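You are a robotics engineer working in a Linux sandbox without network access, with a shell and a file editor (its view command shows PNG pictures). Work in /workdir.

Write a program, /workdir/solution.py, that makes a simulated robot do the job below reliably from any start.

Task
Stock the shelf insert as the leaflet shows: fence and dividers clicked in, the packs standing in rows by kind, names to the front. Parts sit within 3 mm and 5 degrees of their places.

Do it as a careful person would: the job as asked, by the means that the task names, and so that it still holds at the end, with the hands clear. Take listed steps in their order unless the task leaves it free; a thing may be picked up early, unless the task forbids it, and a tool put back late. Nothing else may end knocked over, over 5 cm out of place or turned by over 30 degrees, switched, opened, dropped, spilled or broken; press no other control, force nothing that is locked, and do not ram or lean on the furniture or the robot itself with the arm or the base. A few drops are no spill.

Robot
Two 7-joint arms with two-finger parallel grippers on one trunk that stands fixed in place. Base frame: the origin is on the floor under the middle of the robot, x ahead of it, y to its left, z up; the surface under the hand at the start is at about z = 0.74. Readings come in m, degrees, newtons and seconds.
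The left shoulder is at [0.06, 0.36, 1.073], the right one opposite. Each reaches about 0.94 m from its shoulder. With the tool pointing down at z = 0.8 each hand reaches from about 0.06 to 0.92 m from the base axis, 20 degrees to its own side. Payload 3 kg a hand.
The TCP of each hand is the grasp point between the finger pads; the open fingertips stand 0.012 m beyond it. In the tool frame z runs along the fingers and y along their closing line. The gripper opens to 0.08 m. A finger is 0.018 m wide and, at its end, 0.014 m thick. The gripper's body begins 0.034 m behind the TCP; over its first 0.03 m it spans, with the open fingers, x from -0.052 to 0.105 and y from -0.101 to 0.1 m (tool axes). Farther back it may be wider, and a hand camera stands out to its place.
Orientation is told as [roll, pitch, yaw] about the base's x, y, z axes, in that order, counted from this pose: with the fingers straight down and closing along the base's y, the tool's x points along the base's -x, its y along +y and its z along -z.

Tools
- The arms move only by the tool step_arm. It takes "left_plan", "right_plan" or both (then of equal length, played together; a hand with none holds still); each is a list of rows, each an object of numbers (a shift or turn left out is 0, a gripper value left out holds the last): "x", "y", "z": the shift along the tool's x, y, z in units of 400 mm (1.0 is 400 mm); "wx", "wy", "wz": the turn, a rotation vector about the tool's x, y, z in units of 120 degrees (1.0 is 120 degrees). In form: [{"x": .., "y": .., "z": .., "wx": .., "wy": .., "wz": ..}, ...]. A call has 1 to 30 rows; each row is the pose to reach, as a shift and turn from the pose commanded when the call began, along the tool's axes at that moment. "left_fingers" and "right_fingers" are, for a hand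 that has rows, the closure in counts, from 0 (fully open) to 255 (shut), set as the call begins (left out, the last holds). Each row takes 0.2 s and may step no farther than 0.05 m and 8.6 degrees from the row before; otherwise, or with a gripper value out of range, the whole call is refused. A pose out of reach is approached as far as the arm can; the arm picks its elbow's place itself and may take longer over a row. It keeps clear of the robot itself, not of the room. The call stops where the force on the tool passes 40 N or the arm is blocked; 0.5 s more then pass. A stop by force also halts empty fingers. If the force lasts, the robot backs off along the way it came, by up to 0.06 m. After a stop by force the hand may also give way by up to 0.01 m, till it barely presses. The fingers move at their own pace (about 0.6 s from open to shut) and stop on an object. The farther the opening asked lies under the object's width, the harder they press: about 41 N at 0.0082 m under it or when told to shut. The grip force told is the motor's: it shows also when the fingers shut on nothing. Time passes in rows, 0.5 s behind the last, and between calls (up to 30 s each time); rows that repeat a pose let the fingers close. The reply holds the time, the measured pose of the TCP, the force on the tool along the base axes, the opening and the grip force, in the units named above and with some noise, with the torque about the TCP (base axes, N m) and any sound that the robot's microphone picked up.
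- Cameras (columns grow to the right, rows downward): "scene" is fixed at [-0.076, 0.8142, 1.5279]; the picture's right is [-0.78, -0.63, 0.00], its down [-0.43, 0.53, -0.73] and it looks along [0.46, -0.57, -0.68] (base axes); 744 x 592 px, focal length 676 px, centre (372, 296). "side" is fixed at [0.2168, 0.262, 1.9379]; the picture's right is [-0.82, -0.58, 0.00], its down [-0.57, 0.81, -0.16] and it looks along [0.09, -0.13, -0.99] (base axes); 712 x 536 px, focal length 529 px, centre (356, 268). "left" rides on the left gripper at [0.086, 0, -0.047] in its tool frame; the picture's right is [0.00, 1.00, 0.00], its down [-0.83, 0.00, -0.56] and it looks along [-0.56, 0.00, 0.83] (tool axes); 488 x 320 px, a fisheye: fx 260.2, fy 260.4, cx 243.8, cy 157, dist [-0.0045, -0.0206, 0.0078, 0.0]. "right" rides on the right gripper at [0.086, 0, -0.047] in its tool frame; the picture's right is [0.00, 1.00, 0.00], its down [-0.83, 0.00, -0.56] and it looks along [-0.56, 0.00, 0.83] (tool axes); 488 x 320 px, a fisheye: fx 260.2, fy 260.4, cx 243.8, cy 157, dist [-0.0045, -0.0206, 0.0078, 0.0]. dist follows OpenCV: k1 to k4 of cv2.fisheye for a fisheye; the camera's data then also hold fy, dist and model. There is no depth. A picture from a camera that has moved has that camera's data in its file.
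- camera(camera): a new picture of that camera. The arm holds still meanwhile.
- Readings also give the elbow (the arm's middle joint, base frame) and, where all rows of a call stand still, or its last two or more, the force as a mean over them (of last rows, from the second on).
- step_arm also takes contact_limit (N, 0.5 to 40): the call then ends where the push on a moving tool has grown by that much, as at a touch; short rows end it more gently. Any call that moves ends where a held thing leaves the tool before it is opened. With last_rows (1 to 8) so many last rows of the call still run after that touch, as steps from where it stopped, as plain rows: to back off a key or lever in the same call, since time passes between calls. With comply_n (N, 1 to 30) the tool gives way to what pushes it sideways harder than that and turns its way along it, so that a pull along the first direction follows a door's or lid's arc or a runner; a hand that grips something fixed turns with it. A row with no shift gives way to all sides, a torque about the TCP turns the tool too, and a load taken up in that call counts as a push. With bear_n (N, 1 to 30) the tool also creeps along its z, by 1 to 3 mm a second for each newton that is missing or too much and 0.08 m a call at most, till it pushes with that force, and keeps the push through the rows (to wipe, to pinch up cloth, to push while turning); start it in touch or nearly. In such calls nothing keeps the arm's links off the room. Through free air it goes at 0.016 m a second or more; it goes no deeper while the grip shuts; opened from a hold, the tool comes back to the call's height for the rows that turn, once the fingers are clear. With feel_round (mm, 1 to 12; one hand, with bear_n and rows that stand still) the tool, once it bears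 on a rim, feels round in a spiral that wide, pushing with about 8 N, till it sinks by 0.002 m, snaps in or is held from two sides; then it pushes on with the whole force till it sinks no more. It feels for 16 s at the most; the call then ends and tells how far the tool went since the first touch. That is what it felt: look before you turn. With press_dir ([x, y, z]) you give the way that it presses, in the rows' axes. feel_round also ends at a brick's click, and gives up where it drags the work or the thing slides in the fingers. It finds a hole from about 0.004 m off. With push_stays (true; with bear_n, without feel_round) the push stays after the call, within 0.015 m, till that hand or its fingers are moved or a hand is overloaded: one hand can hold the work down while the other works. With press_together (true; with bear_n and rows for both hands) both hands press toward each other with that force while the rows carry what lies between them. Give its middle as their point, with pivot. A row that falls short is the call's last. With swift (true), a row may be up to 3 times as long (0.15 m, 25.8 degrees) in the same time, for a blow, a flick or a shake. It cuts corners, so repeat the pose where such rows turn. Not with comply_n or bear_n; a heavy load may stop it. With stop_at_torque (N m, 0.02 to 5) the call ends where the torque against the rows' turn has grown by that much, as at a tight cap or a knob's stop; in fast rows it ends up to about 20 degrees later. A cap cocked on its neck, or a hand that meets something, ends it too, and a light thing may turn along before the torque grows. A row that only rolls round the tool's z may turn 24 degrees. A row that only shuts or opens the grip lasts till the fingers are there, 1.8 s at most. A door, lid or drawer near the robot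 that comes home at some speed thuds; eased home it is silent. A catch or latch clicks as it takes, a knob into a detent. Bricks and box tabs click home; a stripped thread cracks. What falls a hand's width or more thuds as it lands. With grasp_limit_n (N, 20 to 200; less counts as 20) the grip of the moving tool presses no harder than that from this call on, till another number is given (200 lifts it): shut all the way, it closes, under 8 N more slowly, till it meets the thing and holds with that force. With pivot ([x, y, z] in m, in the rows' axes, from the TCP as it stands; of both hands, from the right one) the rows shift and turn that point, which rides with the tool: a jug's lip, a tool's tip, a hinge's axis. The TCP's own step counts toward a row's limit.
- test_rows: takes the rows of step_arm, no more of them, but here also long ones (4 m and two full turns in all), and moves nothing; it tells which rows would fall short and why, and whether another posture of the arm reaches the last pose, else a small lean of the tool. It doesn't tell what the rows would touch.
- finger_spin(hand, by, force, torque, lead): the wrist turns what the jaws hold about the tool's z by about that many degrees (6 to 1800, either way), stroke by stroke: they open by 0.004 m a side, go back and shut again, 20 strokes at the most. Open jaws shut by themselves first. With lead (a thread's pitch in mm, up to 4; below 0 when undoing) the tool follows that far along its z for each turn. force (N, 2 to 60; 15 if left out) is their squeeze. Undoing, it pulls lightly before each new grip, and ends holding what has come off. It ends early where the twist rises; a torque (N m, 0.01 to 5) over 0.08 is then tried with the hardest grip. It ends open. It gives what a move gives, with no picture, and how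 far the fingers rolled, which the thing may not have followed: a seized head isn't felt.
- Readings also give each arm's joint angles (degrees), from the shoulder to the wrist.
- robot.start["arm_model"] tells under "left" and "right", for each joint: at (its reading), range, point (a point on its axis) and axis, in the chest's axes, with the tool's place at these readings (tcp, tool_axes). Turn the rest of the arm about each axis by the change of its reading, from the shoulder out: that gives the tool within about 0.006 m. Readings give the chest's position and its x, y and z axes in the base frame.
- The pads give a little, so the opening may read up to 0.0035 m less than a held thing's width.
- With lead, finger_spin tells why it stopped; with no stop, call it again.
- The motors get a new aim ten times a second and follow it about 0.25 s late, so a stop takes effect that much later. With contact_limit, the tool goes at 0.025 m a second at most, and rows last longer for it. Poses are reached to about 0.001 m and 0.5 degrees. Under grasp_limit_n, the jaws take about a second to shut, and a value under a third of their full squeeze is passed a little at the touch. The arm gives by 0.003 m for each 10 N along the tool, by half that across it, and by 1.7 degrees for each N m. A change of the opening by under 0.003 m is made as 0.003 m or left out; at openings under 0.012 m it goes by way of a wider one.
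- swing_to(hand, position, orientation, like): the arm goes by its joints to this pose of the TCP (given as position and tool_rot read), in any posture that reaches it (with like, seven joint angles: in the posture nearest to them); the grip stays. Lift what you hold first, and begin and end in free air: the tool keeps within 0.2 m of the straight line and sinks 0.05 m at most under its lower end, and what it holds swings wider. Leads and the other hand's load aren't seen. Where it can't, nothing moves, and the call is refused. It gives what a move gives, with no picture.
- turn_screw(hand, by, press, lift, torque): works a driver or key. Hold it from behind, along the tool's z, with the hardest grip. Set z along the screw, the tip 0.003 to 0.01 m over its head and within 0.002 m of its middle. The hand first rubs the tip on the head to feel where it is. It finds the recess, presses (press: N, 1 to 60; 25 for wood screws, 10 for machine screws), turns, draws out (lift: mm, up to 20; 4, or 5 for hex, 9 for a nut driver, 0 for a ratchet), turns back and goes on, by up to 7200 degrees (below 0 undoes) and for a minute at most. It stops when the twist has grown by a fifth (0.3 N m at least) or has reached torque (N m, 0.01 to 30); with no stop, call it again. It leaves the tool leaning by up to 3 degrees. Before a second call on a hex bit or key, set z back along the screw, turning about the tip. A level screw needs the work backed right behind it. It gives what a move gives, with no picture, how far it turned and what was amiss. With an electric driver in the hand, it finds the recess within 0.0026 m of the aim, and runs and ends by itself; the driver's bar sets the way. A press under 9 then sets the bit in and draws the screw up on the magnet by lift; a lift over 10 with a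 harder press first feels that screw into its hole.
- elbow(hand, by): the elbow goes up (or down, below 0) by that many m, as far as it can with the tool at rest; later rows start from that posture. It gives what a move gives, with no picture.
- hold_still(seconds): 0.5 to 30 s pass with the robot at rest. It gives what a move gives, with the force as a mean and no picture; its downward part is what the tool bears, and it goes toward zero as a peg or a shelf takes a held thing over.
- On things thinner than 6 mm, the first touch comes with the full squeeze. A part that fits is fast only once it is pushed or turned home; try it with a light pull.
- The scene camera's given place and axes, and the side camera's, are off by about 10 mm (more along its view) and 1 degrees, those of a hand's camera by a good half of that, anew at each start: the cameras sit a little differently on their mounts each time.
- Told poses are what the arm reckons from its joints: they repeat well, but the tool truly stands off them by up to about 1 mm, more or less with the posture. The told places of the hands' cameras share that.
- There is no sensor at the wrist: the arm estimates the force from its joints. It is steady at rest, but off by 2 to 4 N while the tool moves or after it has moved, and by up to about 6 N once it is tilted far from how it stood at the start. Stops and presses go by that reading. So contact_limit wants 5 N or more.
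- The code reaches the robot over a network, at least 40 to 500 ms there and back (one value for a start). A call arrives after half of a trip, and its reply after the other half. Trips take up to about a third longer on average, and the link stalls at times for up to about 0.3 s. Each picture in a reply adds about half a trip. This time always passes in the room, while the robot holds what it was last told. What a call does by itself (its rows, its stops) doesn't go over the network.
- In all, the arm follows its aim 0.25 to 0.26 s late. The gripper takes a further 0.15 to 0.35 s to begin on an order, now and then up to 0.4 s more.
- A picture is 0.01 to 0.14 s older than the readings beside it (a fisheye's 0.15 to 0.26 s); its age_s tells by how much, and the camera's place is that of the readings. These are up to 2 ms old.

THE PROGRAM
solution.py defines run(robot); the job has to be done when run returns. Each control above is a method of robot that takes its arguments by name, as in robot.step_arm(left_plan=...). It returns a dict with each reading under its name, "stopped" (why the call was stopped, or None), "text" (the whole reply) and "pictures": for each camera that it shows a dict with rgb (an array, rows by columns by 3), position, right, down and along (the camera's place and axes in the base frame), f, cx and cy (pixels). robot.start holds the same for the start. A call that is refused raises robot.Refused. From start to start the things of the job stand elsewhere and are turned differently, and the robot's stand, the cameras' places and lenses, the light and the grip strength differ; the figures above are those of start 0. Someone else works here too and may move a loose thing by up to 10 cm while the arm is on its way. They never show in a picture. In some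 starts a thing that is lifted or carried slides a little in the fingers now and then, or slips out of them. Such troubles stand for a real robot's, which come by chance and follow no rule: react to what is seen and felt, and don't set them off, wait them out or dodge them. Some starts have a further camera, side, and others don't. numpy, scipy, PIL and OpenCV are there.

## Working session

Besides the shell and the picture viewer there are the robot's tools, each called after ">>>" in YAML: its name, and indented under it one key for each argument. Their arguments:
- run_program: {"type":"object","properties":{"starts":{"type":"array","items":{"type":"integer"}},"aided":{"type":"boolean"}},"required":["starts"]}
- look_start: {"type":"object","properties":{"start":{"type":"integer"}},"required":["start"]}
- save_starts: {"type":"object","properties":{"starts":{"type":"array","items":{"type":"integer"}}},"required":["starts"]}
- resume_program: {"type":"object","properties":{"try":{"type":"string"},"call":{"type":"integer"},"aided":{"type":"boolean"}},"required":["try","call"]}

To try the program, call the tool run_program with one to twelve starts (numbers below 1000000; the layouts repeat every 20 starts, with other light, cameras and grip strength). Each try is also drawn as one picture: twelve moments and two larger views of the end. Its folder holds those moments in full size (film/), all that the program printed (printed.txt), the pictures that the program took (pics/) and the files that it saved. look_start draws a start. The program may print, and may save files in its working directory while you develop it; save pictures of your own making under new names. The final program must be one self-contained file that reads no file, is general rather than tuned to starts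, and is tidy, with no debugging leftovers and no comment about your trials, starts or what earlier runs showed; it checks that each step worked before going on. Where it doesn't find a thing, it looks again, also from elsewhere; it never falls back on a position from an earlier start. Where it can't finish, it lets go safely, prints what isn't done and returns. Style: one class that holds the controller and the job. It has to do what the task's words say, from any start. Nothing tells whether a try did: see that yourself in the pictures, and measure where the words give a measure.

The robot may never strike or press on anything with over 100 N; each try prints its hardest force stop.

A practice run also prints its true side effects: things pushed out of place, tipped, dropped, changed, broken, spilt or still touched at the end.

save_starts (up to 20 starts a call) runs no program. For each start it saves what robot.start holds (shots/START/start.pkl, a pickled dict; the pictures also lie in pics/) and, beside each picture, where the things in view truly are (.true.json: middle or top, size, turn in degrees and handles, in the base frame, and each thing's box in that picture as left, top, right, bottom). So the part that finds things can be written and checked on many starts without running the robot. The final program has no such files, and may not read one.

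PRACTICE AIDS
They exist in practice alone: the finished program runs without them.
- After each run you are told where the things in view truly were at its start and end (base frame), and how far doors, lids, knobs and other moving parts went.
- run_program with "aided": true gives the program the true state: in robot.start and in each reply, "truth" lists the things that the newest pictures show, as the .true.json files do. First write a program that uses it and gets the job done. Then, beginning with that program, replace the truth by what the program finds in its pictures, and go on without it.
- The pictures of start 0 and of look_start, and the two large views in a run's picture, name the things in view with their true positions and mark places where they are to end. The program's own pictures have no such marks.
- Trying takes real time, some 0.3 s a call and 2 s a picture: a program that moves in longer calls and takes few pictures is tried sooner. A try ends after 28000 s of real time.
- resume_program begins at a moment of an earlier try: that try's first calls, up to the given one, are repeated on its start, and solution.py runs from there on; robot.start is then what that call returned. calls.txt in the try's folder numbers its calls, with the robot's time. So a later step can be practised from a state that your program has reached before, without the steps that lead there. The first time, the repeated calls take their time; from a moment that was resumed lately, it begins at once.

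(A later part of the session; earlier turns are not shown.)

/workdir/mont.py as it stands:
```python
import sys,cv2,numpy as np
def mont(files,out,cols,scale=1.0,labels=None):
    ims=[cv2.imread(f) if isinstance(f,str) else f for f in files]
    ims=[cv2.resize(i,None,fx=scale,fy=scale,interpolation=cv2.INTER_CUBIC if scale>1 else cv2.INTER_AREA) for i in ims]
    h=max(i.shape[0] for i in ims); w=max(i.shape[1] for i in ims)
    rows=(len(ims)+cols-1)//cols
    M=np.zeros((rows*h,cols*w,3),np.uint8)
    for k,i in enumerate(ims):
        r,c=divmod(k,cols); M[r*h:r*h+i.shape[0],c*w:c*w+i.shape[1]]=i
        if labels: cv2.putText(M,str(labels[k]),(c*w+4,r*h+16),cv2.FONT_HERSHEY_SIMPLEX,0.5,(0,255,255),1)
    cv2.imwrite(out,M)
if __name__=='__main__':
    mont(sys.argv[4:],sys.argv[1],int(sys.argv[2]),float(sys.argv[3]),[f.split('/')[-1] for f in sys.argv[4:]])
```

```bash
cd /workdir; cat src/e_plan.py
```

```text
    # ------------------------------------------------------------------ the map of things

    @property
    def insert(self):
        return next(thing for thing in self.things if thing.kind == 'insert')

    def but(self, thing):
        return [other for other in self.things if other is not thing]

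    def loose(self):
        """The things that may move without notice."""
        return [thing for thing in self.but(self.held) if thing.kind in STEPS and not thing.clicked]

    def forget(self, thing):
        self.things, self.last_seen, self.searched = self.but(thing), thing.pose[:3, 3], False

    def in_insert(self, pose, margin=0):
        return (np.abs((np.linalg.inv(self.insert.pose) @ pose)[:2, 3]) < self.insert.model.high[:2] + margin).all()

    def remeasure(self, thing, views):
        """Measure a known thing anew, if the views show its place, or forget it if it is gone.  Tells if it is kept."""
        self.explain(views, thing)
        if self.rating(thing, views).shown < 0.05:
            return True
        before = thing.pose
        if self.measure(thing, views).seen:
            return True
        self.log('GONE', thing.kind, before[:3, 3].round(3), thing.marks)
        thing.pose = before
        self.forget(thing)
        return False

    def recheck(self, views):
        """Forget the loose things that the views should show and do not.  Tells whether all are still there."""
        self.explain(views)
        count, ratings = len(self.things), [(thing, self.rating(thing, views)) for thing in self.loose()]
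        for thing, rating in ratings:
            if rating.shown > 0.12 and rating.agreement < 0.35:
                self.log('UNSEEN', thing.kind, thing.pose[:3, 3].round(3), rating.agreement, rating.shown)
                if thing.kind in BLADES:
                    self.remeasure(thing, views)
                else:
                    self.forget(thing)
        return len(self.things) == count

    def watch_insert(self, view):
        """Note if a view shows that the insert has moved.  Tells whether it has stayed."""
        insert, before = self.insert, self.insert.pose
        if self.match_edges(insert, view, 4)[3] < 40:
            return True
        share = self.fit(insert, [view], LEVEL)
        shift, insert.pose = np.linalg.norm(self.between(before, insert.pose)[:3]), before
        self.log('watch', round(share, 2), round(shift * 1000, 1))
        self.anchored &= share > 0.3 and shift < 0.004
        return self.anchored

    def anchor(self):
        """Measure the insert anew from all sides, and let what is in it follow if it has moved.  Gives the views."""
        insert, before, found = self.insert, self.insert.pose, []
        views = [view for hand in SIDES for view in self.orbit(hand, insert)]
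        contents = [(thing, np.linalg.inv(before) @ thing.pose) for thing in self.but(insert) if self.in_insert(thing.pose)]

        def settle(pose):
            insert.pose = pose
            for thing, seat in contents:
                thing.pose = pose @ seat

        for spread in 0, 0.006, 0.012, 0.025, 0.05, 0.05:
            if spread:
                self.explain(views, insert)
            settle(self.evolve(insert.model, before[None], views, LEVEL * np.repeat((spread, 3 * spread), 3)) if spread else before)
            found.append((self.fit(insert, views, LEVEL), insert.pose))
            if found[-1][0] > 0.75:
                break
        share, pose = max(found, key=lambda pair: pair[0])
        settle(pose if share > 0.45 else before)
        self.log('anchor', len(views), len(found), round(share, 2), (self.between(before, pose)[[0, 1, 5]] * (1000, 1000, 57.3)).round(2), self.truth_error(insert))
        if share <= 0.45:
            raise RuntimeError('the insert was not found')
        self.anchored = True
        return views

    def find_in_lanes(self, views):
        """See whether packs that are not on the map stand in their places, or a white one lies in a lane."""
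        for kind in LANES:
            for place in self.open_places(kind) if self.missing(kind) else ():
                thing = self.new_thing(kind, self.insert.pose @ place)
                self.explain(views)
                near = self.best_views(views, thing.pose[:3, 3] + (0, 0, 0.03), 4)
                found = self.trial(thing, near, thing.pose, LEVEL, 0.003, 0)
                there = found.seen and found.gain > 0.35 * found.shown and found.mark > 0.3
                if kind in SOFT:
                    thing.pose = self.insert.pose @ place
                    there = self.match_face(thing, near, 0.02, np.arange(-15, 15.1, 1.5)) > MATCH
                    there = there and self.room([thing.pose], thing.model.points, self.things) > -0.004
                if there and self.missing(kind):
                    self.things.append(thing)
        for roll in (90, -90) * self.missing('day'):
            thing = self.new_thing('day', self.insert.pose @ self.pose((0, 0, FLOOR + self.models['day'].high[1]), (roll, 0, 0)))
            self.explain(views)
            near = self.best_views(views, thing.pose[:3, 3] + (0, 0, 0.1), 14)
            score = self.match_face(thing, near, 0.135, np.arange(0, 360, 5))
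            self.log('lying', roll, score, thing.pose[:3, 3].round(3))
            if score > MATCH and self.rating(thing, near).gain > 0 and self.missing('day'):
                self.things.append(thing)

    def find_all(self):
        """Look for the things whose places are not known: near where one was last seen, then everywhere."""
        point = np.r_[self.last_seen[:2], TABLE_Z + 0.03]
        hand, views = self.nearer(point), self.anchor() if self.in_insert(self.pose(point), 0.03) else []
        sources = [lambda: self.look_around(hand, point, 0.3), lambda: self.survey(hand),
                   lambda: self.survey(self.other(hand))]
        for source in sources:
            views += source()
            self.recheck(views)
            for thing in self.loose():
                if np.linalg.norm(thing.pose[:3, 3] - point) < 0.16:
                    self.remeasure(thing, self.best_views(views, thing.pose[:3, 3], 4))
            self.find_in_lanes(views)
            self.search(views, source is sources[-1])
            if not any(map(self.missing, COUNTS)):
                break
        self.searched = True

    # ------------------------------------------------------------------ places

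    def places(self, kind):
        """Where the things of a kind belong, in the insert's axes, from the front to the back."""
        height = self.models[kind].high[2]
        if kind == 'fence':
            return [self.pose((0, -0.0915, GROOVE + height))]
        if kind == 'divider':
            return [self.pose((x, 0.019, GROOVE + height), (0, 0, 90)) for x in (-0.057, 0.057)]
        x, pitch = LANES[kind]
        return [self.pose((x, 0.0153 + (row - (COUNTS[kind] - 1) / 2) * pitch, FLOOR + height))
                for row in range(COUNTS[kind])]

    def likenesses(self, kind, place):
        """The poses in which a thing fills a place: fence and dividers fit either way round."""
        return [place @ self.pose(turn=(0, 0, turn)) for turn in ((0,) if kind in LANES else (0, 180))]

    def miss(self, thing, place):
        """By how many m and degrees a thing misses a place."""
        steps = [self.between(thing.pose, self.insert.pose @ pose) for pose in self.likenesses(thing.kind, place)]
        return np.linalg.norm(steps[0][:3]), np.degrees(min(np.linalg.norm(step[3:]) for step in steps))

    def place_of(self, thing, tolerance=NEARLY):
        """The place that a thing fills, or None."""
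        if thing.kind in LANES or thing.clicked:
            for place in self.places(thing.kind):
                if np.less(self.miss(thing, place), NEARLY if thing.clicked else tolerance).all():
                    return place
        return None

    def open_places(self, kind):
        filled = [self.place_of(thing) for thing in self.but(self.held) if thing.kind == kind]
        return [place for place in self.places(kind) if not any(np.array_equal(place, other) for other in filled)]

    def on_table(self, thing, pose):
        outline = self.apply(pose, thing.model.corners)[:, :2]
        return ((outline > self.table[0] + 0.025) & (outline < self.table[1] - 0.025)).all()

    def spare_places(self, thing, hand, posture, shun=None):
        """Poses, in the insert's axes, in which to set a thing down on the table in a posture, with their costs.

        They keep away from other things, from the table's rim and, above all, from the thing to shun.
        """
        taken = np.vstack([self.apply(other.pose, other.model.points[:200])[:, :2] for other in self.but(thing)])
        spots = np.array(list(product(*(np.arange(low + 0.08, high - 0.08, 0.02) for low, high in self.table.T))))
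        free = cKDTree(taken).query(spots)[0]
        away = {side: np.linalg.norm(spots - self.shoulder(side)[:2], axis=1) for side in SIDES}
        rim = np.minimum(spots - self.table[0], self.table[1] - spots).min(1)
        worth = (4 * np.minimum(free, 0.15) + 3 * np.minimum(rim, 0.22)
                 - np.abs(away[hand] - 0.52) - 0.5 * away[self.other(hand)] - 0.6)
        worth[(free < 0.06) | (away[hand] > 0.76)] = -np.inf
        if shun:
            worth[np.linalg.norm(spots - shun.pose[:2, 3], axis=1) < shun.model.radius + NEIGHBOURHOOD + 0.02] = -np.inf
        goals = []
        while len(goals) < 60 and np.isfinite(worth.max()):
            spot = spots[worth.argmax()]
            for yaw in range(0, 360, 30):
                pose = self.pose(turn=(0, 0, yaw)) @ posture
                pose[:3, 3] = *spot, TABLE_Z - (thing.model.corners @ pose[2, :3]).min()
                outline = self.apply(pose, np.vstack((thing.model.corners, thing.model.points[:100])))[:, :2]
                if self.on_table(thing, pose) and np.linalg.norm(outline[:, None] - taken[::3], axis=2).min() > 0.03:
                    cost = self.random.uniform(0, 0.3 * thing.tries + self.setbacks) - 2 * worth.max()
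                    goals.append((np.linalg.inv(self.insert.pose) @ pose, cost))
            worth[np.linalg.norm(spots - spot, axis=1) < 0.07] = -np.inf
        return goals

    # ------------------------------------------------------------------ planning

    def grips(self, kind, final):
        """Ways to hold a thing, as tool poses in its axes.  It may be taken askew, as the fingers set it straight.

        For the final move it is held from above.  A fence or divider is held by its blade, or else by its foot.
        """
        half, pack = self.models[kind].high, kind in LANES
        if final:
            shifts, angles = (0, 0.012) if pack else (0, 0.03, 0.06), (0, 12, -12, 24, -24)
            pack_depths = 0.02, 0.015, 0.01
        else:
            shifts, angles = (0, 0.024) if pack else (0, 0.06, 0.8 * half[0]), range(0, 360, 15)
            pack_depths = 0.026, 0.018, 0.012, 0.008
        for axis in (1,) if final else (1, 2):
            foot = axis == 2 and not pack
            width = 2 * half[axis] if pack else FOOT if foot else BLADE
            depths = (0.0053,) if foot else pack_depths if pack else (0.016, 0.011)
            for angle, sense, shift, depth in product(angles, (1, -1), {*shifts, *np.negative(shifts)}, depths):
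                shallow = pack and depth < 0.01
                if shallow and angle % 90:
                    continue
                closing, aim = np.eye(3)[axis] * sense, np.array((shift, 0, foot * (FOOT / 2 - half[2])))
                along = np.eye(3)[0] * np.sin(np.radians(angle)) - np.eye(3)[3 - axis] * np.cos(np.radians(angle))
                entry = ((half + np.sign(along) * aim) / (np.abs(along) + 1e-9)).min()
                pose = np.eye(4)
                pose[:3] = np.transpose((np.cross(closing, along), closing, along, aim - along * (entry - depth + TIP)))
                for skew in (0,) if foot or pack and final else (0, 8, -8, 16, -16):
                    if depth - width / 2 * np.sin(np.radians(abs(skew))) < 0.004:
                        break
                    cost = (abs(shift) * 8 - depth * 30 + 3 * shallow + abs(skew) / (8 if pack else 15)
                            + self.random.uniform(0, 0.4) * self.setbacks)
                    yield SimpleNamespace(pose=pose, taken=pose @ self.pose(turn=(skew, 0, 0)), width=width, depth=depth,
                                          shallow=shallow, cost=cost, openings={})

    def hand_fits(self, pose, opening, things):
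        """Whether the hand can come to a pose along its fingers without touching anything."""
        fingers, body = self.hand_points(opening)
        poses = [pose @ self.pose((0, 0, -back)) for back in (0, 0.025, 0.05)]
        return self.room(poses, fingers, things) > 0.0005 and self.room(poses, body, things) > 0.004

    def pick_opening(self, thing, grip, things):
        """How far to open the fingers to come around a thing among others, or None if there is no room for this grip."""
        taken, shut = thing.pose @ grip.taken, self.hand_points(grip.width + 0.002)[0]
        if (self.room([taken], self.body_skin, [thing]) > 0.003 and self.room([thing.pose @ grip.pose], shut, [thing]) > 0
                and self.room([taken], shut, things) > 0):
            for opening in np.minimum(grip.width + np.array((0.018, 0.009)), 0.08):
                if self.room([taken], self.hand_points(opening)[0], [thing]) > -0.002 and self.hand_fits(taken, opening, things):
                    return opening
        return None

    def release_pose(self, thing, grip, goal):
        """The tool pose at which to let go of a thing at a goal, or None if there is no room.

        The packs in a lane stand too close for a finger to pass between.  So a pack is set on its edge, leaning
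        away from its neighbour, and rocks upright as the fingers leave.  Failing that, it is let go a little higher.
        """
        goal, half, opening = self.insert.pose @ goal, thing.model.high, grip.width + RELEASE
        others, in_lane = self.but(thing), thing.kind in LANES and self.in_insert(goal)
        near = [other for other in others if np.linalg.norm((other.pose - goal)[:3, 3]) < other.model.radius + 0.1]
        body = thing.model.points[thing.model.points[:, 2] > 0.008 - half[2]]
        lifts = np.arange(0, 0.015, 0.001) if in_lane and grip.depth < 0.011 else (0,)
        for lift, lean in product(lifts, LEANS if in_lane else (0,)):
            edge = self.pose((0, -np.sign(lean) * half[1], -half[2]))
            pose = goal @ edge @ self.pose((0, 0, lift), (lean, 0, 0)) @ np.linalg.inv(edge)
            if self.room([pose @ grip.pose], self.hand_points(opening)[0], near) > 0.0008 and (
                    not in_lane or self.room([pose], body, near) > 0.001):
                return pose @ grip.pose if self.hand_fits(pose @ grip.pose, opening, others) else None
        return None

    def effort(self, hand, poses):
        """What it costs to bring the tool to poses; leaning it to point back at the shoulder costs most."""
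        lean, strain = np.degrees(np.arccos(np.clip(-poses[..., 2, 2], -1, 1))), self.strain(hand, poses)
        outward = (self.unit(poses[..., :2, 3] - self.shoulder(hand)[:2]) * poses[..., :2, 2]).sum(-1)
        return np.where((lean < 76) & (strain < 1.05), strain ** 4 + lean / 25 + (lean / 45) ** 2 * (1 - outward), np.inf)

    def may_take(self, hand, thing, grip):
        """Whether a hand has room for a grip."""
        if hand not in grip.openings:
            things = self.obstacles(hand, thing) if self.held else self.but(thing)
            grip.openings[hand] = self.pick_opening(thing, grip, things)
        return grip.openings[hand] is not None

    def carries(self, hand, thing, grip, pose):
        """Whether an arm reaches a thing with a grip and can then bring the tool to a pose."""
        self.use(hand)
        pick = thing.pose @ grip.taken
        stations = self.way_to(hand, pick @ self.pose((0, 0, -HOVER)))
        stations.append(self.station(hand, pick, stations[-1][5]))
        return self.reaches(hand, stations + self.way(hand, stations[-1], pose, thing, grip.pose))

    def plan(self, thing, goals, final=False):
        """The easiest way to take a thing to one of the goals, which are given for each hand with their costs."""
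        grips, options = list(self.grips(thing.kind, final)), []
        for hand in filter(goals.get, goals):
            poses, costs = (np.array(column) for column in zip(*goals[hand]))
            for grip in grips:
                cost = grip.cost + self.effort(hand, thing.pose @ grip.taken)
                if cost < np.inf:
                    totals = cost + costs + self.effort(hand, self.insert.pose @ poses @ grip.pose)
                    options += [(totals[index], hand, grip, poses[index]) for index in np.argsort(totals)[:12]
                                if totals[index] < np.inf]
        clear = (option for option in sorted(options, key=lambda option: option[0])
                 if self.may_take(option[1], thing, option[2]) and self.release_pose(thing, *option[2:]) is not None)
        for tests, (cost, hand, grip, goal) in enumerate(islice(clear, 24 if final else 60)):
            if self.carries(hand, thing, grip, self.release_pose(thing, grip, goal)):
                self.log('plan', hand, round(cost, 2), tests, grip.width, grip.depth, grip.pose[:3, 3].round(3), (thing.pose @ grip.taken)[:3, 2].round(2), self.release_pose(thing, grip, goal)[:3, 2:].T.round(3))
                return SimpleNamespace(hand=hand, grip=grip, goal=goal, final=final)
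        self.log('no plan', final, len(options))
        return None

    def plan_final(self, thing):
        """A way to take a thing straight to its place, if its turn has come."""
        places = self.open_places(thing.kind)
        if not places or any(map(self.open_places, STEPS[:STEPS.index(thing.kind)])):
            return None
        place = places[0] if thing.kind in LANES else min(places, key=lambda place: self.miss(thing, place)[0])
        return self.plan(thing, dict.fromkeys(SIDES, [(pose, 0) for pose in self.likenesses(thing.kind, place)]), True)

    def plan_aside(self, thing, posture, hands=SIDES, shun=None):
        return self.plan(thing, {hand: self.spare_places(thing, hand, posture, shun) for hand in hands})

    def plan_slide(self, thing, goal):
        """A way to press two fingertips on a thing, behind its middle if it is tall, and to slide it to a goal."""
        length = thing.pose[:2, 0 if abs(thing.pose[2, 0]) < 0.8 else 2]
        frame = self.pose(thing.pose[:3, 3], (0, 0, np.degrees(np.arctan2(length[1], length[0]))))
        trailing = -0.006 * np.clip((goal - thing.pose)[:3, 3] @ frame[:3, 1] / 0.002, -1, 1) * (thing.kind in LANES)
        above = (frame @ self.pose((0, trailing, 0.1)))[:3, 3]
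        top = 0.1 - self.trace(above, np.array([(0, 0, -1.0)]), [thing])[0][0]
        turns = (90, -90, 0, 180) if thing.kind in LANES and abs(thing.pose[2, 1]) > 0.99 else (90, -90)
        leans = (0,) if thing.pose[2, 2] > 0.99 else (0, 20, -20, 35, -35)
        starts = [frame @ self.pose((0, trailing, top + 0.009 * np.sin(np.radians(abs(lean)))), (0, lean, turn)) @ DOWN
                  @ self.pose((0, 0, -TIP)) for turn, lean in product(turns, leans)]
        nearer = self.nearer(above)
        for hand, start in sorted(product(SIDES, starts), key=lambda pair: self.effort(*pair) + (pair[0] != nearer)):
            end = goal @ np.linalg.inv(thing.pose) @ start
            poses = [self.nudged(start, self.between(start, end) * share) for share in (0, 0.5, 1)]
            if self.effort(hand, start) < np.inf and all(self.hand_fits(pose, SLIDING_GAP, self.but(thing)) for pose in poses):
                self.use(hand)
                stations = self.way_to(hand, start)
                if self.reaches(hand, stations + [self.station(hand, end, stations[-1][5])]):
                    return SimpleNamespace(hand=hand, start=start, end=end)
        return None

    def plan_drag(self, thing):
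        """A way to slide a thing to where there is room for the fingers around it."""
        others, skin = self.but(thing), np.vstack((thing.model.corners, thing.model.points[:500]))
        grips = [grip for grip in self.grips(thing.kind, False) if (thing.pose @ grip.taken)[2, 2] < -0.9
                 and np.array_equal(grip.pose, grip.taken) and self.pick_opening(thing, grip, [])]
        points = skin[self.apply(thing.pose, skin)[:, 2] > self.apply(thing.pose, skin)[:, 2].min() + 0.003]
        squeeze = np.clip(self.room([thing.pose], points, others) - 0.001, -0.0015, 0.001)
        distances, bearings = (*np.arange(0.008, 0.03, 0.003), 0.04, 0.06, 0.09), np.radians(range(0, 360, 30))
        for spare, distance, turn, bearing in product((0.024, 0.011, 0.003), distances, (0, 0.3, -0.3), bearings):
            step = np.array((distance * np.cos(bearing), distance * np.sin(bearing), 0, 0, 0, turn))
            poses = [self.nudged(thing.pose, step * share) for share in (0.2, 0.4, 0.6, 0.8, 1)]
            if (self.on_table(thing, poses[-1]) and self.room(poses, points, others) > squeeze
                    and any(all(self.hand_fits(poses[-1] @ grip.pose, grip.width + more, others) for more in (spare, 0.002))
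                            for grip in grips)
                    and (plan := self.plan_slide(thing, poses[-1]))):
                return plan
        return None

    def plan_handover(self, thing):
        """A way to hold a thing out in the air, so that the other hand can take it from its top side."""
        grips = [grip for grip in self.grips(thing.kind, False) if not grip.shallow]
        seconds = [grip for grip in grips if grip.pose[2, 2] < -0.45 and grip.depth > 0.015 and grip.pose[0, 3] != 0
                   and np.array_equal(grip.pose, grip.taken)]
        airs = np.tile(self.pose(HANDOVER_AT), (1500, 1, 1))
        airs[:, :3, :3] = Rotation.from_quat(self.random.normal(size=(len(airs), 4))).as_matrix()

        def efforts(hand, grip):
            tools = airs @ grip.pose
            return self.effort(hand, tools) + np.where(SIDES[hand] * tools[:, 1, 2] < -0.3, 0, np.inf)

        options = []
        for hand in SIDES:
            takes = np.array([efforts(self.other(hand), second) + second.cost for second in seconds])
            for grip in grips:
                cost = grip.cost + self.effort(hand, thing.pose @ grip.taken)
                if cost < np.inf and self.may_take(hand, thing, grip):
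                    totals = 2 * cost + efforts(hand, grip) + takes
                    options += [(row.min(), hand, grip, second, airs[row.argmin()]) for row, second in zip(totals, seconds)
                                if row.min() < np.inf and grip.pose[0, 3] * second.pose[0, 3] < 0]

        def apart(grip, second, air):
            parts = self.hand_parts(air @ grip.pose, grip.width)
            return self.room([air @ second.pose], np.vstack(self.hand_points(second.width + 0.018)), parts) > 0.012

        clear = (option for option in sorted(options, key=lambda option: option[0]) if apart(*option[2:]))
        for tests, (cost, hand, grip, second, air) in enumerate(islice(clear, 40)):
            if self.carries(hand, thing, grip, air @ grip.pose):
                self.log('handover', hand, round(cost, 2), tests, grip.width, grip.depth, grip.pose[:3, 2:].T.round(3), second.pose[:3, 2:].T.round(3), (air @ grip.pose)[:3, 2].round(2), (air @ second.pose)[:3, 2].round(2))
                return SimpleNamespace(hand=hand, grip=grip, air=air)
        self.log('no handover', len(options))
        return None
```

```bash
cd /workdir; cat src/f_job.py; cat dbg.py; cat tq.py; cat r4.py
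```

```text
    # ------------------------------------------------------------------ handling

    def confirm(self, thing, views, new):
        """Measure a thing in the views.  Raises if the new ones among them show that it, or another, is gone."""
        if not self.recheck(new) or not self.remeasure(thing, views):
            raise RuntimeError('something is not where it was')

    def examine(self, thing, least=1):
        """Look closely at a thing, at least so many times: where it is and which way it faces.  Gives the views."""
        hand, point = self.nearer(thing.pose[:3, 3]), thing.pose[:3, 3]
        length = thing.pose[:2, 0 if abs(thing.pose[2, 0]) < 0.8 else 2]
        across, views, seen_from = np.degrees(np.arctan2(length[1], length[0])) + 90, [], []
        tilts = (42, 30) if thing.kind in LANES and self.place_of(thing) is None else (20, 32)
        for turns in (0, 180), (180, 0, 145, -145, 35, -35), (90, -90, 55, -55, 125, -125), (-90, 90, -55, 55):
            poses = [self.facing(point, 0.15 + 1.1 * thing.model.radius + more, tilt, across + turn)
                     for more, tilt, turn in product((0, 0.06), tilts, turns)]
            poses = [pose for pose in poses if all(pose[:2, 1] @ other[:2, 1] < 0.9 for other in seen_from)]
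            new = self.look_from(hand, sorted(poses, key=lambda pose: self.strain(hand, pose) > 0.85))
            if not new:
                continue
            views, seen_from = views + new, seen_from + [self.tool(hand)]
            self.confirm(thing, views, new)
            read, due = self.read_print(thing.model, thing.pose, views)
            upright = thing.pose[2, 2] > 0.99 and read >= 0.15 * due
            margin = self.orient(thing, views, upright)
            self.log('examine', thing.kind, thing.marks, margin, self.truth_error(thing, self.in_insert(thing.pose)))
            if margin > 0.025 and len(views) >= max(least, 1 if upright and thing.kind in LANES else 2):
                thing.margin = 0.03
                break
        return views

    def feel(self, hand, pose, step=0.02):
        """Go toward a pose nearby until something is in the way.  Gives the distance that is left."""
        for _ in range(2):
            self.move(hand, pose, step, contact_limit=8)
            left = np.linalg.norm(self.between(self.tool(hand), pose)[:3])
            if left < 0.003:
                break
        return left

    def withdraw(self, hand):
        self.move(hand, self.tool(hand) @ self.pose((0, 0, -HOVER)))

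    def enclose(self, hand, pose, grip):
        """Bring the open fingers around a thing.  If they are hardly wider than it, they feel for it from above."""
        tight = grip.openings[hand] < grip.width + 0.004
        for shift in (0, 0.0008, -0.0008, 0.0016, -0.0016, 0.0024, -0.0024) if tight else (0,):
            aim = pose @ self.pose((0, shift, 0))
            self.move(hand, self.raised(aim, 0.034) if tight else aim @ self.pose((0, 0, -0.036)))
            if self.feel(hand, aim) < (max(0.003, grip.depth - 0.012) if tight else 0.003):
                grip.pose = grip.pose @ self.pose((0, 0, (np.linalg.inv(aim) @ self.tool(hand))[2, 3] * tight))
                return True
            self.log('short', shift, self.between(self.tool(hand), pose)[:3].round(4), self.reading[hand + '_force'], self.reading[hand + '_moment'])
        return False

    def pick(self, thing, plan, views):
        """Take a thing as planned, from where it rests or from the other hand, after a last look at it."""
        hand, grip, planned, giver = plan.hand, plan.grip, thing.pose, self.held and self.held.hand
        opening = grip.openings[hand]
        self.travel(hand, thing.pose @ grip.taken @ self.pose((0, 0, -HOVER)), **self.jaws(hand, opening))
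        view = self.look(hand)
        if giver:
            self.explain([view], thing)
            if not self.measure(thing, [view]).sure:
                thing.pose = planned
        else:
            self.confirm(thing, [view], [view])
            if np.linalg.norm(self.between(planned, thing.pose)[:3]) > 0.012:
                raise RuntimeError(f'the {thing.kind} has moved')
            self.confirm(thing, [view] + views, [])
        self.log('hover', thing.marks, self.truth_error(thing), (self.between(planned, thing.pose) * np.repeat((1000, 57.3), 3)).round(1))
        blocked = not self.enclose(hand, thing.pose @ grip.taken, grip)
        if not blocked:
            self.set_jaws(hand, 0, grasp_limit_n=30 if thing.kind in LANES else 200)
        if blocked or not max(0.001, grip.width - 0.005) < self.opening(hand) < grip.width + 0.007:
            self.log('width', self.opening(hand))
            self.set_jaws(hand, opening)
            self.withdraw(hand)
            raise RuntimeError(f'the fingers did not take the {thing.kind}')
        if giver:
            self.set_jaws(giver, thing.grip.openings[giver])
        else:
            thing.taken_from = thing.pose
        self.log('took', self.opening(hand))
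        thing.hand, thing.width, thing.grip, thing.slides = hand, self.opening(hand), grip, 0
        self.held, self.inspected = thing, False
        if giver:
            self.withdraw(giver)
            self.park(giver)

    def aim(self, goal):
        """The tool pose at which to let go of the held thing at a goal."""
        pose = self.release_pose(self.held, self.held.grip, goal)
        if pose is None:
            raise RuntimeError(f'there is no room to set the {self.held.kind} down')
        return pose

    def click_in(self, goal):
        """Lower the held fence or divider into its groove and press it home.  A divider comes from the front."""
        thing, hand = self.held, self.held.hand
        seat, forward = self.aim(goal), -self.insert.pose[:3, 1] * 0.004 * (thing.kind == 'divider')
        self.move(hand, self.raised(seat, 0.055))
        if not self.watch_insert(self.look(hand)):
            raise RuntimeError('the insert has moved')
        self.anchored = False
        for along, across in SEARCH:
            pose = self.nudged(seat, (*(self.insert.pose @ goal)[:3, :2] @ (along, across), 0, 0, 0))
            above, self.heard = self.nudged(pose, (*forward, 0, 0, 0)), ''
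            self.move(hand, self.lifted(hand, seat[2, 3] + 0.05), then=[self.raised(above, 0.05)])
            if self.move(hand, self.raised(above, 0.021), 0.004, contact_limit=7):
                self.move(hand, self.raised(pose, 0.02), 0.002)
                self.move(hand, self.raised(pose, -0.002), 0.003, contact_limit=7)
            height = self.tool(hand)[2, 3] - seat[2, 3]
            self.log('touch', along, across, round(height, 4), self.reading[hand + '_force'], self.truth_error(self.held, True))
            if height < 0.018:
                self.move(hand, self.raised(pose, -0.014), 0.002, contact_limit=28)
                self.log('press', self.reading[hand + '_force'], 'snap' in self.heard, round(self.tool(hand)[2, 3] - seat[2, 3], 4))
                if 'snap' in self.heard:
                    thing.clicked = True
                    return
        raise RuntimeError(f'the {thing.kind} does not click in')

    def put(self, goal, final=False):
        """Carry the held thing to a goal, set it down there and check how it stands."""
        thing, hand, pose = self.held, self.held.hand, self.aim(goal)
        stations = self.way_to(hand, pose)
        self.drive(hand, stations[:-1] or stations, 0.03)
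        if final and thing.kind in BLADES:
            self.click_in(goal)
        else:
            if self.feel(hand, self.raised(pose, 0.004)) > (0.008 if final else 0.025):
                self.last_seen, self.searched = pose[:3, 3], False
                raise RuntimeError(f'something is in the way of the {thing.kind}')
            self.move(hand, pose if final else self.raised(pose, -0.002), 0.002, contact_limit=8)
            self.log('down', round(self.tool(hand)[2, 3] - pose[2, 3], 4))
        self.held, thing.pose = None, self.insert.pose @ goal
        self.set_jaws(hand, thing.grip.width + RELEASE)
        self.withdraw(hand)
        if not thing.clicked:
            view = self.look(hand)
            self.remeasure(thing, [view])
            if final:
                self.watch_insert(view)
        self.log('PUT', thing.kind, thing.marks, np.round(self.miss(thing, goal), 4), self.truth_error(thing, True), self.truth_miss(thing, goal))

    def put_aside(self):
        """Set the held thing down on a free part of the table, upright or as it was taken."""
        thing, hand = self.held, self.held.hand
        goals = self.spare_places(thing, hand, np.eye(4))
        if thing.taken_from[2, 2] < 0.99:
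            goals += [(goal, cost + 4) for goal, cost in self.spare_places(thing, hand, self.levelled(thing, thing.taken_from))]
        goals.sort(key=lambda goal: goal[1] + self.effort(hand, self.insert.pose @ goal[0] @ thing.grip.pose))
        for _ in range(2):
            self.use(hand)
            clear = ((goal, pose) for goal, _ in goals if (pose := self.release_pose(thing, thing.grip, goal)) is not None)
            for goal, pose in islice(clear, 30):
                if self.reaches(hand, self.way_to(hand, pose)):
                    return self.put(goal)
            self.park(hand)
        self.use(hand)
        self.put(np.linalg.inv(self.insert.pose) @ thing.taken_from)

    def hand_over(self, thing, plan, views):
        """Stand a thing up by passing it from one hand to the other."""
        self.pick(thing, plan, views)
        self.drive(plan.hand, self.way_to(plan.hand, plan.air @ plan.grip.pose), 0.03)
        onward = self.plan_aside(thing, np.eye(4), [self.other(plan.hand)])
        if not onward:
            raise RuntimeError(f'the other hand cannot take the {thing.kind}')
        self.pick(thing, onward, [])
        self.put_aside()

    def slide(self, thing, plan):
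        """Move a thing over what it rests on, with the fingertips pressed on it."""
        hand, way, soft = plan.hand, self.between(plan.start, plan.end), thing.kind in SOFT
        thing.slides += 1
        self.travel(hand, self.raised(plan.start, 0.008), **self.jaws(hand, SLIDING_GAP))
        self.move(hand, self.raised(plan.start, -0.008), 0.002 if soft else 0.0012, contact_limit=7)
        height = self.tool(hand)[2, 3] - plan.start[2, 3]
        self.log('slide', (way * np.repeat((1000, 57.3), 3)).round(1), round(height, 4), self.reading[hand + '_force'])
        if abs(height) > 0.005:
            self.withdraw(hand)
            raise RuntimeError(f'the {thing.kind} does not lie as it seemed to')
        end = self.nudged(plan.end, (*self.unit(way[:2]) * LOST_MOTION, height - PRESS[soft], 0, 0, 0))
        self.move(hand, self.raised(plan.start, height - PRESS[soft]), max(0.0012, np.linalg.norm(way[:2]) / 12),
                  [end, end, self.raised(end, 0.009)], contact_limit=32)
        thing.pose = plan.end @ np.linalg.inv(plan.start) @ thing.pose
        self.withdraw(hand)
        self.remeasure(thing, [self.look(hand)])
        self.log('SLID', thing.marks, self.truth_error(thing), *([np.round(self.miss(thing, place), 4), self.truth_miss(thing, place)] if (place := self.place_of(thing)) is not None else []))

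    # ------------------------------------------------------------------ the job

    def get_bearings(self):
        """Survey the table, calibrate both cameras on the insert and find everything else."""
        self.mount = dict.fromkeys(SIDES, np.eye(4))
        views = {'left': self.survey('left')}
        self.find_table(views['left'])
        insert = self.find_insert('left', views['left'])
        for hand in SIDES:
            views[hand] = (views.get(hand) or self.survey(hand)) + self.orbit(hand, insert)
        poses = {}
        for hand in SIDES:
            share = self.calibrate(hand, views[hand], insert)
            self.log('calibrated', share, self.truth_error(insert))
            if share < 0.65:
                raise RuntimeError('the insert was not found')
            poses[hand] = insert.pose
        self.footing = {hand: insert.pose @ np.linalg.inv(poses[hand]) for hand in SIDES}
        views, self.things = views['left'] + views['right'], [insert]
        self.find_table(views)
        self.find_leaflet(views)
        self.search(views)
        self.searched = not any(map(self.missing, COUNTS))

    def in_place(self, thing):
        """Whether a thing needs no more correction; the more it has had, the less is asked."""
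        return self.place_of(thing, np.multiply(EXACTLY, 1 + 0.12 * thing.slides)) is not None or thing.slides > 5

    def next_thing(self):
        """What to handle next: whatever is amiss in the insert, else a thing of the kind whose turn it is."""
        waiting = [thing for thing in self.loose() if not self.in_place(thing)]
        amiss = [thing for thing in waiting if self.in_insert(thing.pose, 0.05 * (self.settled(thing, thing.pose) is None))]
        if amiss:
            return max(amiss, key=lambda thing: thing.pose[2, 3] + (self.place_of(thing) is None))
        for kind in filter(self.open_places, STEPS):
            goal = (self.insert.pose @ self.open_places(kind)[0])[:3, 3]
            return min((thing for thing in waiting if thing.kind == kind), default=None, key=lambda thing: (
                thing.tries + 1.5 * (thing.pose[2, 2] < 0.99), np.linalg.norm(thing.pose[:3, 3] - goal)))
        return None

    def stock(self, thing):
        """Bring a thing to its place or, failing that, a step nearer to it."""
        self.log('==', thing.kind, thing.pose[:3, 3].round(3), self.reading['time'], 'pic', self.n)
        thing.tries += 1
        views = self.examine(thing, 2 if self.in_insert(thing.pose) else 1)
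        if (place := self.place_of(thing)) is not None:
            if not self.in_place(thing):
                if not (plan := self.plan_slide(thing, self.insert.pose @ place)):
                    thing.slides += 1
                    raise RuntimeError(f'there is no room to set the {thing.kind} right')
                self.slide(thing, plan)
            return
        plan = self.plan_final(thing) or self.plan_aside(thing, np.eye(4))
        if not plan:
            for hand in SIDES:
                self.park(hand)
            plan = self.plan_final(thing) or self.plan_aside(thing, np.eye(4))
        rest = self.settled(thing, thing.pose)
        if not plan and thing.pose[2, 2] < 0.99:
            if handover := self.plan_handover(thing):
                return self.hand_over(thing, handover, views)
            plan = self.plan_aside(thing, self.levelled(thing, thing.pose))
        if not plan:
            drag = rest is not None and (thing.pose[2, 2] < 0.99 or self.in_insert(rest)) and self.plan_drag(thing)
            return self.slide(thing, drag) if drag else self.make_room(thing)
        self.pick(thing, plan, [view for view in views if view.hand == plan.hand or thing.kind not in LANES])
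        self.put(plan.goal, plan.final)

    def make_room(self, thing):
        """Move a neighbour away from a thing that the hands cannot get at."""
        for other in sorted(self.loose(), key=lambda other: np.linalg.norm((other.pose - thing.pose)[:2, 3])):
            if (other is not thing and other.pose[2, 2] > 0.99 and not self.in_insert(other.pose)
                    and np.linalg.norm((other.pose - thing.pose)[:2, 3]) < thing.model.radius + NEIGHBOURHOOD):
                views = self.examine(other)
                if plan := self.plan_aside(other, np.eye(4), shun=thing):
                    self.pick(other, plan, views)
                    return self.put(plan.goal)
        raise RuntimeError(f'there is no way to take the {thing.kind}')

    def inspect(self):
        """Look at the stocked insert and measure everything in it once more."""
        self.anchor()
        views = []
        for kind in LANES:
            point = (self.insert.pose @ self.places(kind)[COUNTS[kind] // 2])[:3, 3]
            views += self.look_around(self.nearer(point), point, 0.26)
        for thing in self.loose():
            before = thing.pose
            if self.remeasure(thing, self.best_views(views, thing.pose[:3, 3] + (0, 0, 0.03), 4)):
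                self.log('final', thing.kind, thing.marks, (self.between(before, thing.pose)[:2] * 1000).round(1), self.truth_error(thing, True), self.in_place(thing))

    def recover(self):
        """After a trouble: get the hands clear and set down what is held."""
        self.check_grip()
        for hand in SIDES:
            if hand not in self.parked and not self.load(hand):
                if self.tool(hand)[2, 3] < SAFE_Z + 0.12 or self.held:
                    self.attempt(self.withdraw, hand)
                self.park(hand)
        if self.held:
            self.put_aside()

    def advance(self):
        """Take the next step of the job.  Tells whether there was one left."""
        if not self.things:
            self.get_bearings()
        elif not self.searched:
            self.find_all()
        elif not self.anchored:
            self.anchor()
        elif thing := self.next_thing():
            self.stock(thing)
            self.setbacks = max(0, thing.tries - thing.slides - 4)
        elif any(map(self.open_places, STEPS)):
            self.setbacks, self.searched = self.setbacks + 3, False
        elif not self.inspected:
            self.inspect()
            self.inspected = True
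        else:
            return False
        return True

    def let_go(self):
        """Lower what is still held until it rests on something, and leave it there."""
        if thing := self.held:
            lowest = self.apply(thing.pose, thing.model.corners)[:, 2].min()
            self.feel(thing.hand, self.raised(self.tool(thing.hand), TABLE_Z - lowest))
            self.held = None
            self.set_jaws(thing.hand, thing.grip.width + RELEASE)
            self.withdraw(thing.hand)

    def attempt(self, action, *arguments, **options):
        """Carry out an action.  Gives what it gives, or the trouble that cut it short."""
        try:
            return action(*arguments, **options)
        except Exception as trouble:
            print(f'Trouble: {trouble}.')
            self.log('TROUBLE', str(trouble)[:110], self.reading['time'], 'pic', self.n)
            self.log(*() if isinstance(trouble, (RuntimeError, self.robot.Refused)) else ['Traceback', __import__('traceback').format_exc()])
            self.setbacks += 1
            return trouble

    def run(self):
        outcome = True
        for _ in range(ROUNDS):
            outcome = self.attempt(self.recover if isinstance(outcome, Exception) else self.advance)
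            if outcome is False or self.setbacks > 9:
                break
        self.attempt(self.let_go)
        for hand in SIDES:
            self.attempt(self.park, hand)
        for kind in STEPS:
            done = sum(thing.kind == kind and self.place_of(thing, ALLOWED) is not None for thing in self.things)
            print(f'{kind}: {done} of {COUNTS[kind]} in place' + ('.' if done == COUNTS[kind] else '; the rest is not done.'))


def run(robot):
    Stocker(robot).run()


# ======== development additions
import pickle, traceback, time as _time
KIND={'small day pack':'day','small night pack':'night','slim liner carton':'liner','front fence':'fence','lane divider':'divider','shelf insert':'insert'}
def _fmt(x):
    if isinstance(x,np.ndarray): return '['+' '.join(_fmt(v) for v in x.tolist())+']'
    if isinstance(x,(tuple,list)): return '('+' '.join(_fmt(v) for v in x)+')'
    if isinstance(x,(float,np.floating)): return '%.4g'%x
    return str(x)
class Spy:
    def __init__(s,r,o): s.r=r; s.o=o; s.start=r.start; s.Refused=r.Refused
    def __getattr__(s,n):
        f=getattr(s.r,n)
        def g(**k):
            s.o.calls+=1; rep=f(**k)
            if 'truth' in rep: s.o.see_truth(rep['truth'])
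            if 'passed its limit' in str(rep.get('stopped')): s.o.log('FORCE',rep['time'],[f.name for f in traceback.extract_stack()[-6:-1]])
            if 'thud' in rep.get('text',''): s.o.log('THUD',rep.get('time'))
            return rep
        return g
class Dev(Stocker):
    def __init__(s,robot):
        s.T=[]; s.fresh=[]; s.lines=open('log.txt','w'); s.shots=[]; s.n=0; s.calls=0; s.states={}
        super().__init__(Spy(robot,s)); s.see_truth(robot.start.get('truth',[]))
    def see_truth(s,tr):
        s.fresh=[t for t in tr if t['name'] in KIND]
        for t in s.fresh:
            if t['name']=='shelf insert': s.TI=t
    def log(s,*a): print(*map(_fmt,a),file=s.lines,flush=True)
    def log2(s,*a):
        if not a[2] and a[4][2]>.25 or s.reading['time']>200: s.log(' guess',*a)
    def look(s,hand):
        v=super().look(hand); s.n+=1
        s.shots.append(dict(hand=hand,pic=v.lens,tool=s.tool(hand),other=(s.tool(s.other(hand)),s.opening(s.other(hand))),width=s.opening(hand),truth=s.fresh,time=s.reading['time'],things=[(t.kind,t.pose.copy(),t is s.held) for t in s.things],mount=s.mount[hand].copy(),footing=s.footing[hand]))
        return v
    KEEP=('mount','balance','table','things','last_seen','parked','searched','inspected','setbacks','anchored','TI','footing')
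    def advance(s):
        for t in s.things: t.model=None
        s.states[s.calls]=pickle.dumps({k:getattr(s,k) for k in s.KEEP if hasattr(s,k)})
        for t in s.things: t.model=s.models[t.kind]
        if s.reading['time']>2700: s.log('CAP'); print('capped'); return False
        s.log('call',s.calls); return super().advance()
    def restore(s,run,call):
        s.__dict__.update(pickle.loads(pickle.load(open(f'/workdir/runs/{run}/states.pkl','rb'))[call])); s.calls=call
        for t in s.things: t.model=s.models[t.kind]
    def tr(s,thing):
        c=[t for t in s.fresh if KIND[t['name']]==thing.kind]
        return min(c,key=lambda t:np.linalg.norm(t['centre']-thing.pose[:3,3])) if c else None
    def truth_error(s,thing,rel=False):
        t=s.tr(thing)
        if t is None: return ''
        d=thing.pose[:3,3]-t['centre']
        if rel: d[:2]-=s.insert.pose[:2,3]-s.TI['centre'][:2]
        if thing.kind=='insert': d[2]=0
        y=np.degrees(np.arctan2(thing.pose[1,0],thing.pose[0,0]))-t['yaw']-90*(thing.kind=='divider'); m=360 if thing.kind in LANES else 180
        return 'err'+_fmt(np.r_[d*1000,(y+m/2)%m-m/2].round(1))+('tilt%s'%t['tilt'] if t['tilt'] else '')
    def truth_miss(s,thing,goal):
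        t=s.tr(thing)
        if t is None: return ''
        g=(s.pose((*s.TI['centre'][:2],.74),(0,0,s.TI['yaw']))@goal)[:3,3]
        return 'TRUE'+_fmt(np.r_[(t['centre']-g)*1000,t['yaw'],t['tilt']].round(1))
def print(*a,**k):
    if 'file' in k or not (str(a[0]).startswith('Trouble') or str(a[0]).endswith('in place.')): __import__('builtins').print(*a,**k)
def run(robot):
    s=Dev(robot); import os; s.log(os.getcwd()); t0=_time.process_time()
    try: (experiment(s) if 'experiment' in globals() else s.run())
    except BaseException: s.log(traceback.format_exc()); print(traceback.format_exc()[-200:])
    s.log('end',s.reading['time'],s.n,_time.process_time()-t0); pickle.dump(s.shots,open('shots.pkl','wb')); pickle.dump(s.states,open('states.pkl','wb'))
from tp import *
np.set_printoptions(precision=2,suppress=True)
def mock(s,L,out):
    s.examine=lambda t,*a:[]; s.park=lambda h:None; s.n=0; s.reading=dict(R.start,time=0); s.inspected=True
    def pick(t,p,v): s.cur=t; s.pl=p
    def put(g,final=False):
        t=s.cur
        if not final: out.append(f'aside {t.kind} {t.pose[:2,3]}>{(s.insert.pose@g)[:2,3]} up={g[2,2]:.0f}')
        t.pose=s.insert.pose@g; t.clicked=final and t.kind in M.BLADES
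    def slide(t,p): out.append(f'drag {t.kind} {s.between(p.start,p.end)[[0,1,5]]*100}'); t.pose=p.end@np.linalg.inv(p.start)@t.pose; t.slides+=1
    def ho(t,p,v):
        out.append('handover '+t.kind+' '+str(L[-1][1:6])); h=s.other(p.hand)
        t.pose=s.insert.pose@s.spare_places(t,h,np.eye(4))[0][0]
    s.pick,s.put,s.slide,s.hand_over=pick,put,slide,ho
def play(s,L,n=30):
    out=[]; mock(s,L,out); t0=time.time()
    for k in range(n):
        try:
            if not (t:=s.next_thing()): break
            s.stock(t); s.setbacks=0
        except RuntimeError as e:
            out.append(str(e)); s.setbacks+=1
            if s.setbacks>2: break
    return out+[round(time.time()-t0)]
if __name__=='__main__':
  for n in map(int,sys.argv[1:]):
    L=[]; s=world(n,L)
    print(n,*play(s,L),sep='\n  ')
from rp import *
import re
np.set_printoptions(suppress=True,precision=3)
def cases():
    for f in sorted(glob.glob('runs/023_*/log.txt'))+['runs/022_start137/log.txt','runs/022_start139/log.txt']+sorted(glob.glob('runs/024_*/log.txt')):
        L=open(f).read().split('\n')
        for i,l in enumerate(L):
            m=re.match(r'TROUBLE (dropped|the \w+ slipped out of the fingers) \S+ pic (\d+)',l)
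            if m and any(x.startswith('anchor') for x in L[i+1:i+4]): yield f.split('/')[1],int(m.group(2))
def report(s,tr):
    out=[]
    for t in tr:
        k=KIND.get(t['name'])
        if k in M.LANES and s.in_insert(s.pose(t['centre']),.05):
            c=[x for x in s.things if x.kind==k]; x=min(c,key=lambda x:np.linalg.norm(x.pose[:3,3]-t['centre']))
            e=(x.pose[:3,3]-t['centre'])*1000; tilt=np.degrees(np.arccos(x.pose[2,2].clip(-1,1)))
            if t['tilt']>2 or abs(e).max()>4: out.append(f"{k} t{t['tilt']}/{tilt:.0f} e{e.round(0)}")
    return out
if __name__=='__main__':
  C=list(cases())
  for j,(run,i0) in enumerate(C):
    if len(sys.argv)>2 and j%2!=int(sys.argv[2]) or sys.argv[1]!='all' and str(j) not in sys.argv[1].split(','): continue
    s,S=load(run); L=[]; s.log=lambda *a:L.append(a); s.truth_error=lambda *a:''; t0=time.time()
    if len(sys.argv)==2: s.log2=s.log=lambda *a:print(*[tuple(map(float,x)) if type(x) is tuple else x for x in a if type(x) is not NS])
    V=[at(s,S,i) for i in range(i0,i0+17)]; point=np.r_[s.insert.pose[:2,3],.77]
    for t in s.things: t.clicked=t.kind in M.BLADES and s.in_insert(t.pose)
    s.recheck(V)
    for t in s.loose():
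        if s.in_insert(t.pose): s.remeasure(t,s.best_views(V,t.pose[:3,3],4))
    s.find_in_lanes(V); s.search(V)
    pickle.dump((s.table,[(t.kind,t.pose,t.clicked) for t in s.things]),open(f'v/case{j}.pkl','wb'))
    print(j,run,i0,{k:s.missing(k) for k in M.COUNTS if s.missing(k)},report(s,S[i0+2]['truth']),[(a[0],a[1]) for a in L if a[0]!='lying'],[round(float(a[2]),2) for a in L if a[0]=='lying'],round(time.time()-t0),flush=True)
```

```bash
cd /workdir; export OMP_NUM_THREADS=1; (timeout 500 python r4.py 32 > v/o32.txt 2>&1 &) ; timeout 500 python r4.py 54 > v/o54.txt 2>&1; sleep 5; cut -c1-200 v/o32.txt | tail -30; echo; cut -c1-200 v/o54.txt | tail -30; cat rp.py
```

```text
32 024_start313 142 {} ['night t44/0 e[-63.  15. -19.]'] [] [] 6

lying 90 0.5873324 [0.457 0.1   0.771]
lying -90 0.4664771 [0.451 0.003 0.771]
day True False [0.5   0.277 0.78 ] (0.13, 0.63, 0.19, 1.22, 0.27, 0.0) 0.61
day True False [0.475 0.259 0.791] (0.32, 0.72, 0.19, 1.19, 0.17, 0.33) 0.36
day True False [0.501 0.276 0.78 ] (0.09, 0.64, 0.17, 1.28, 0.32, 0.03) 0.35
day True False [0.494 0.246 0.794] (0.38, 0.79, 0.21, 1.48, 0.16, 0.06) 0.27
day True False [0.505 0.269 0.779] (-0.04, 0.54, 0.1, 1.11, 0.09, 0.33) 0.26
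day False False [0.5   0.265 0.797] (0.1, 0.64, 0.2, 1.05, 0.11, 0.3) 0.6
day False True [0.498 0.242 0.803] (0.71, 0.88, 0.55, 1.43, 0.75, 0.33) 0.54
54 024_start326 111 {} ['day t28/20 e[-6.  1. -2.]'] [] [] 21
from dev import *
from mont import mont
class R0:
    start={}
def load(run):
    s=Stocker(R0()); s.log=s.log2=lambda *a:None; s.table=np.array([[.25,-.7],[1,.7]]); S=pickle.load(open(f'runs/{run}/shots.pkl','rb'))
    st=pickle.load(open(f'runs/{run}/states.pkl','rb')); s.table=pickle.loads(st[sorted(st)[1]])['table']
    for h in M.SIDES:
        x=[x for x in S if x['hand']==h]; s.develop(h,x[0]["pic"],[]); s.mount[h]=x[-1]['mount']; s.footing[h]=x[-1].get('footing',np.eye(4))
    return s,S
def at(s,S,i,truth=False):
    x=S[i]; v=s.develop(x["hand"],x["pic"],s.hand_parts(x["tool"],x["width"])+(s.hand_parts(*x["other"]) if "other" in x else [])); s.held=None
    s.things=[NS(kind=k,model=s.models[k],pose=p.copy(),held=h,margin=0,clicked=False) for k,p,h in x['things']]
    for t in s.things:
        if t.held: s.held=t; t.hand=x['hand']; t.grip=np.linalg.inv(t.pose)@x['tool']
    return v
def wire(s,v,things,sc=2,reach=3):
    im=cv2.resize(v.rgb.clip(0,255).astype('u1')[...,::-1],None,fx=sc,fy=sc,interpolation=cv2.INTER_CUBIC)
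    for t in things:
        P,a,ac,n=s.match_edges(t,v,reach)
        for q,r in zip(s.pixels(v,s.apply(t.pose,P)),a):
            cv2.circle(im,tuple(np.int32((q+.5)*sc)),1,(0,255,0),-1); cv2.line(im,tuple(np.int32((q+.5)*sc)),tuple(np.int32((r+.5)*sc)),(0,0,255),1)
    return im
if __name__=='__main__':
    s,S=load(sys.argv[1]); ims=[]; idx=[int(a) for a in sys.argv[2:]]
    for i in idx: v=at(s,S,i); ims.append(wire(s,v,s.things,1.5))
    mont(ims,'v/m.png',2,labels=idx)
```

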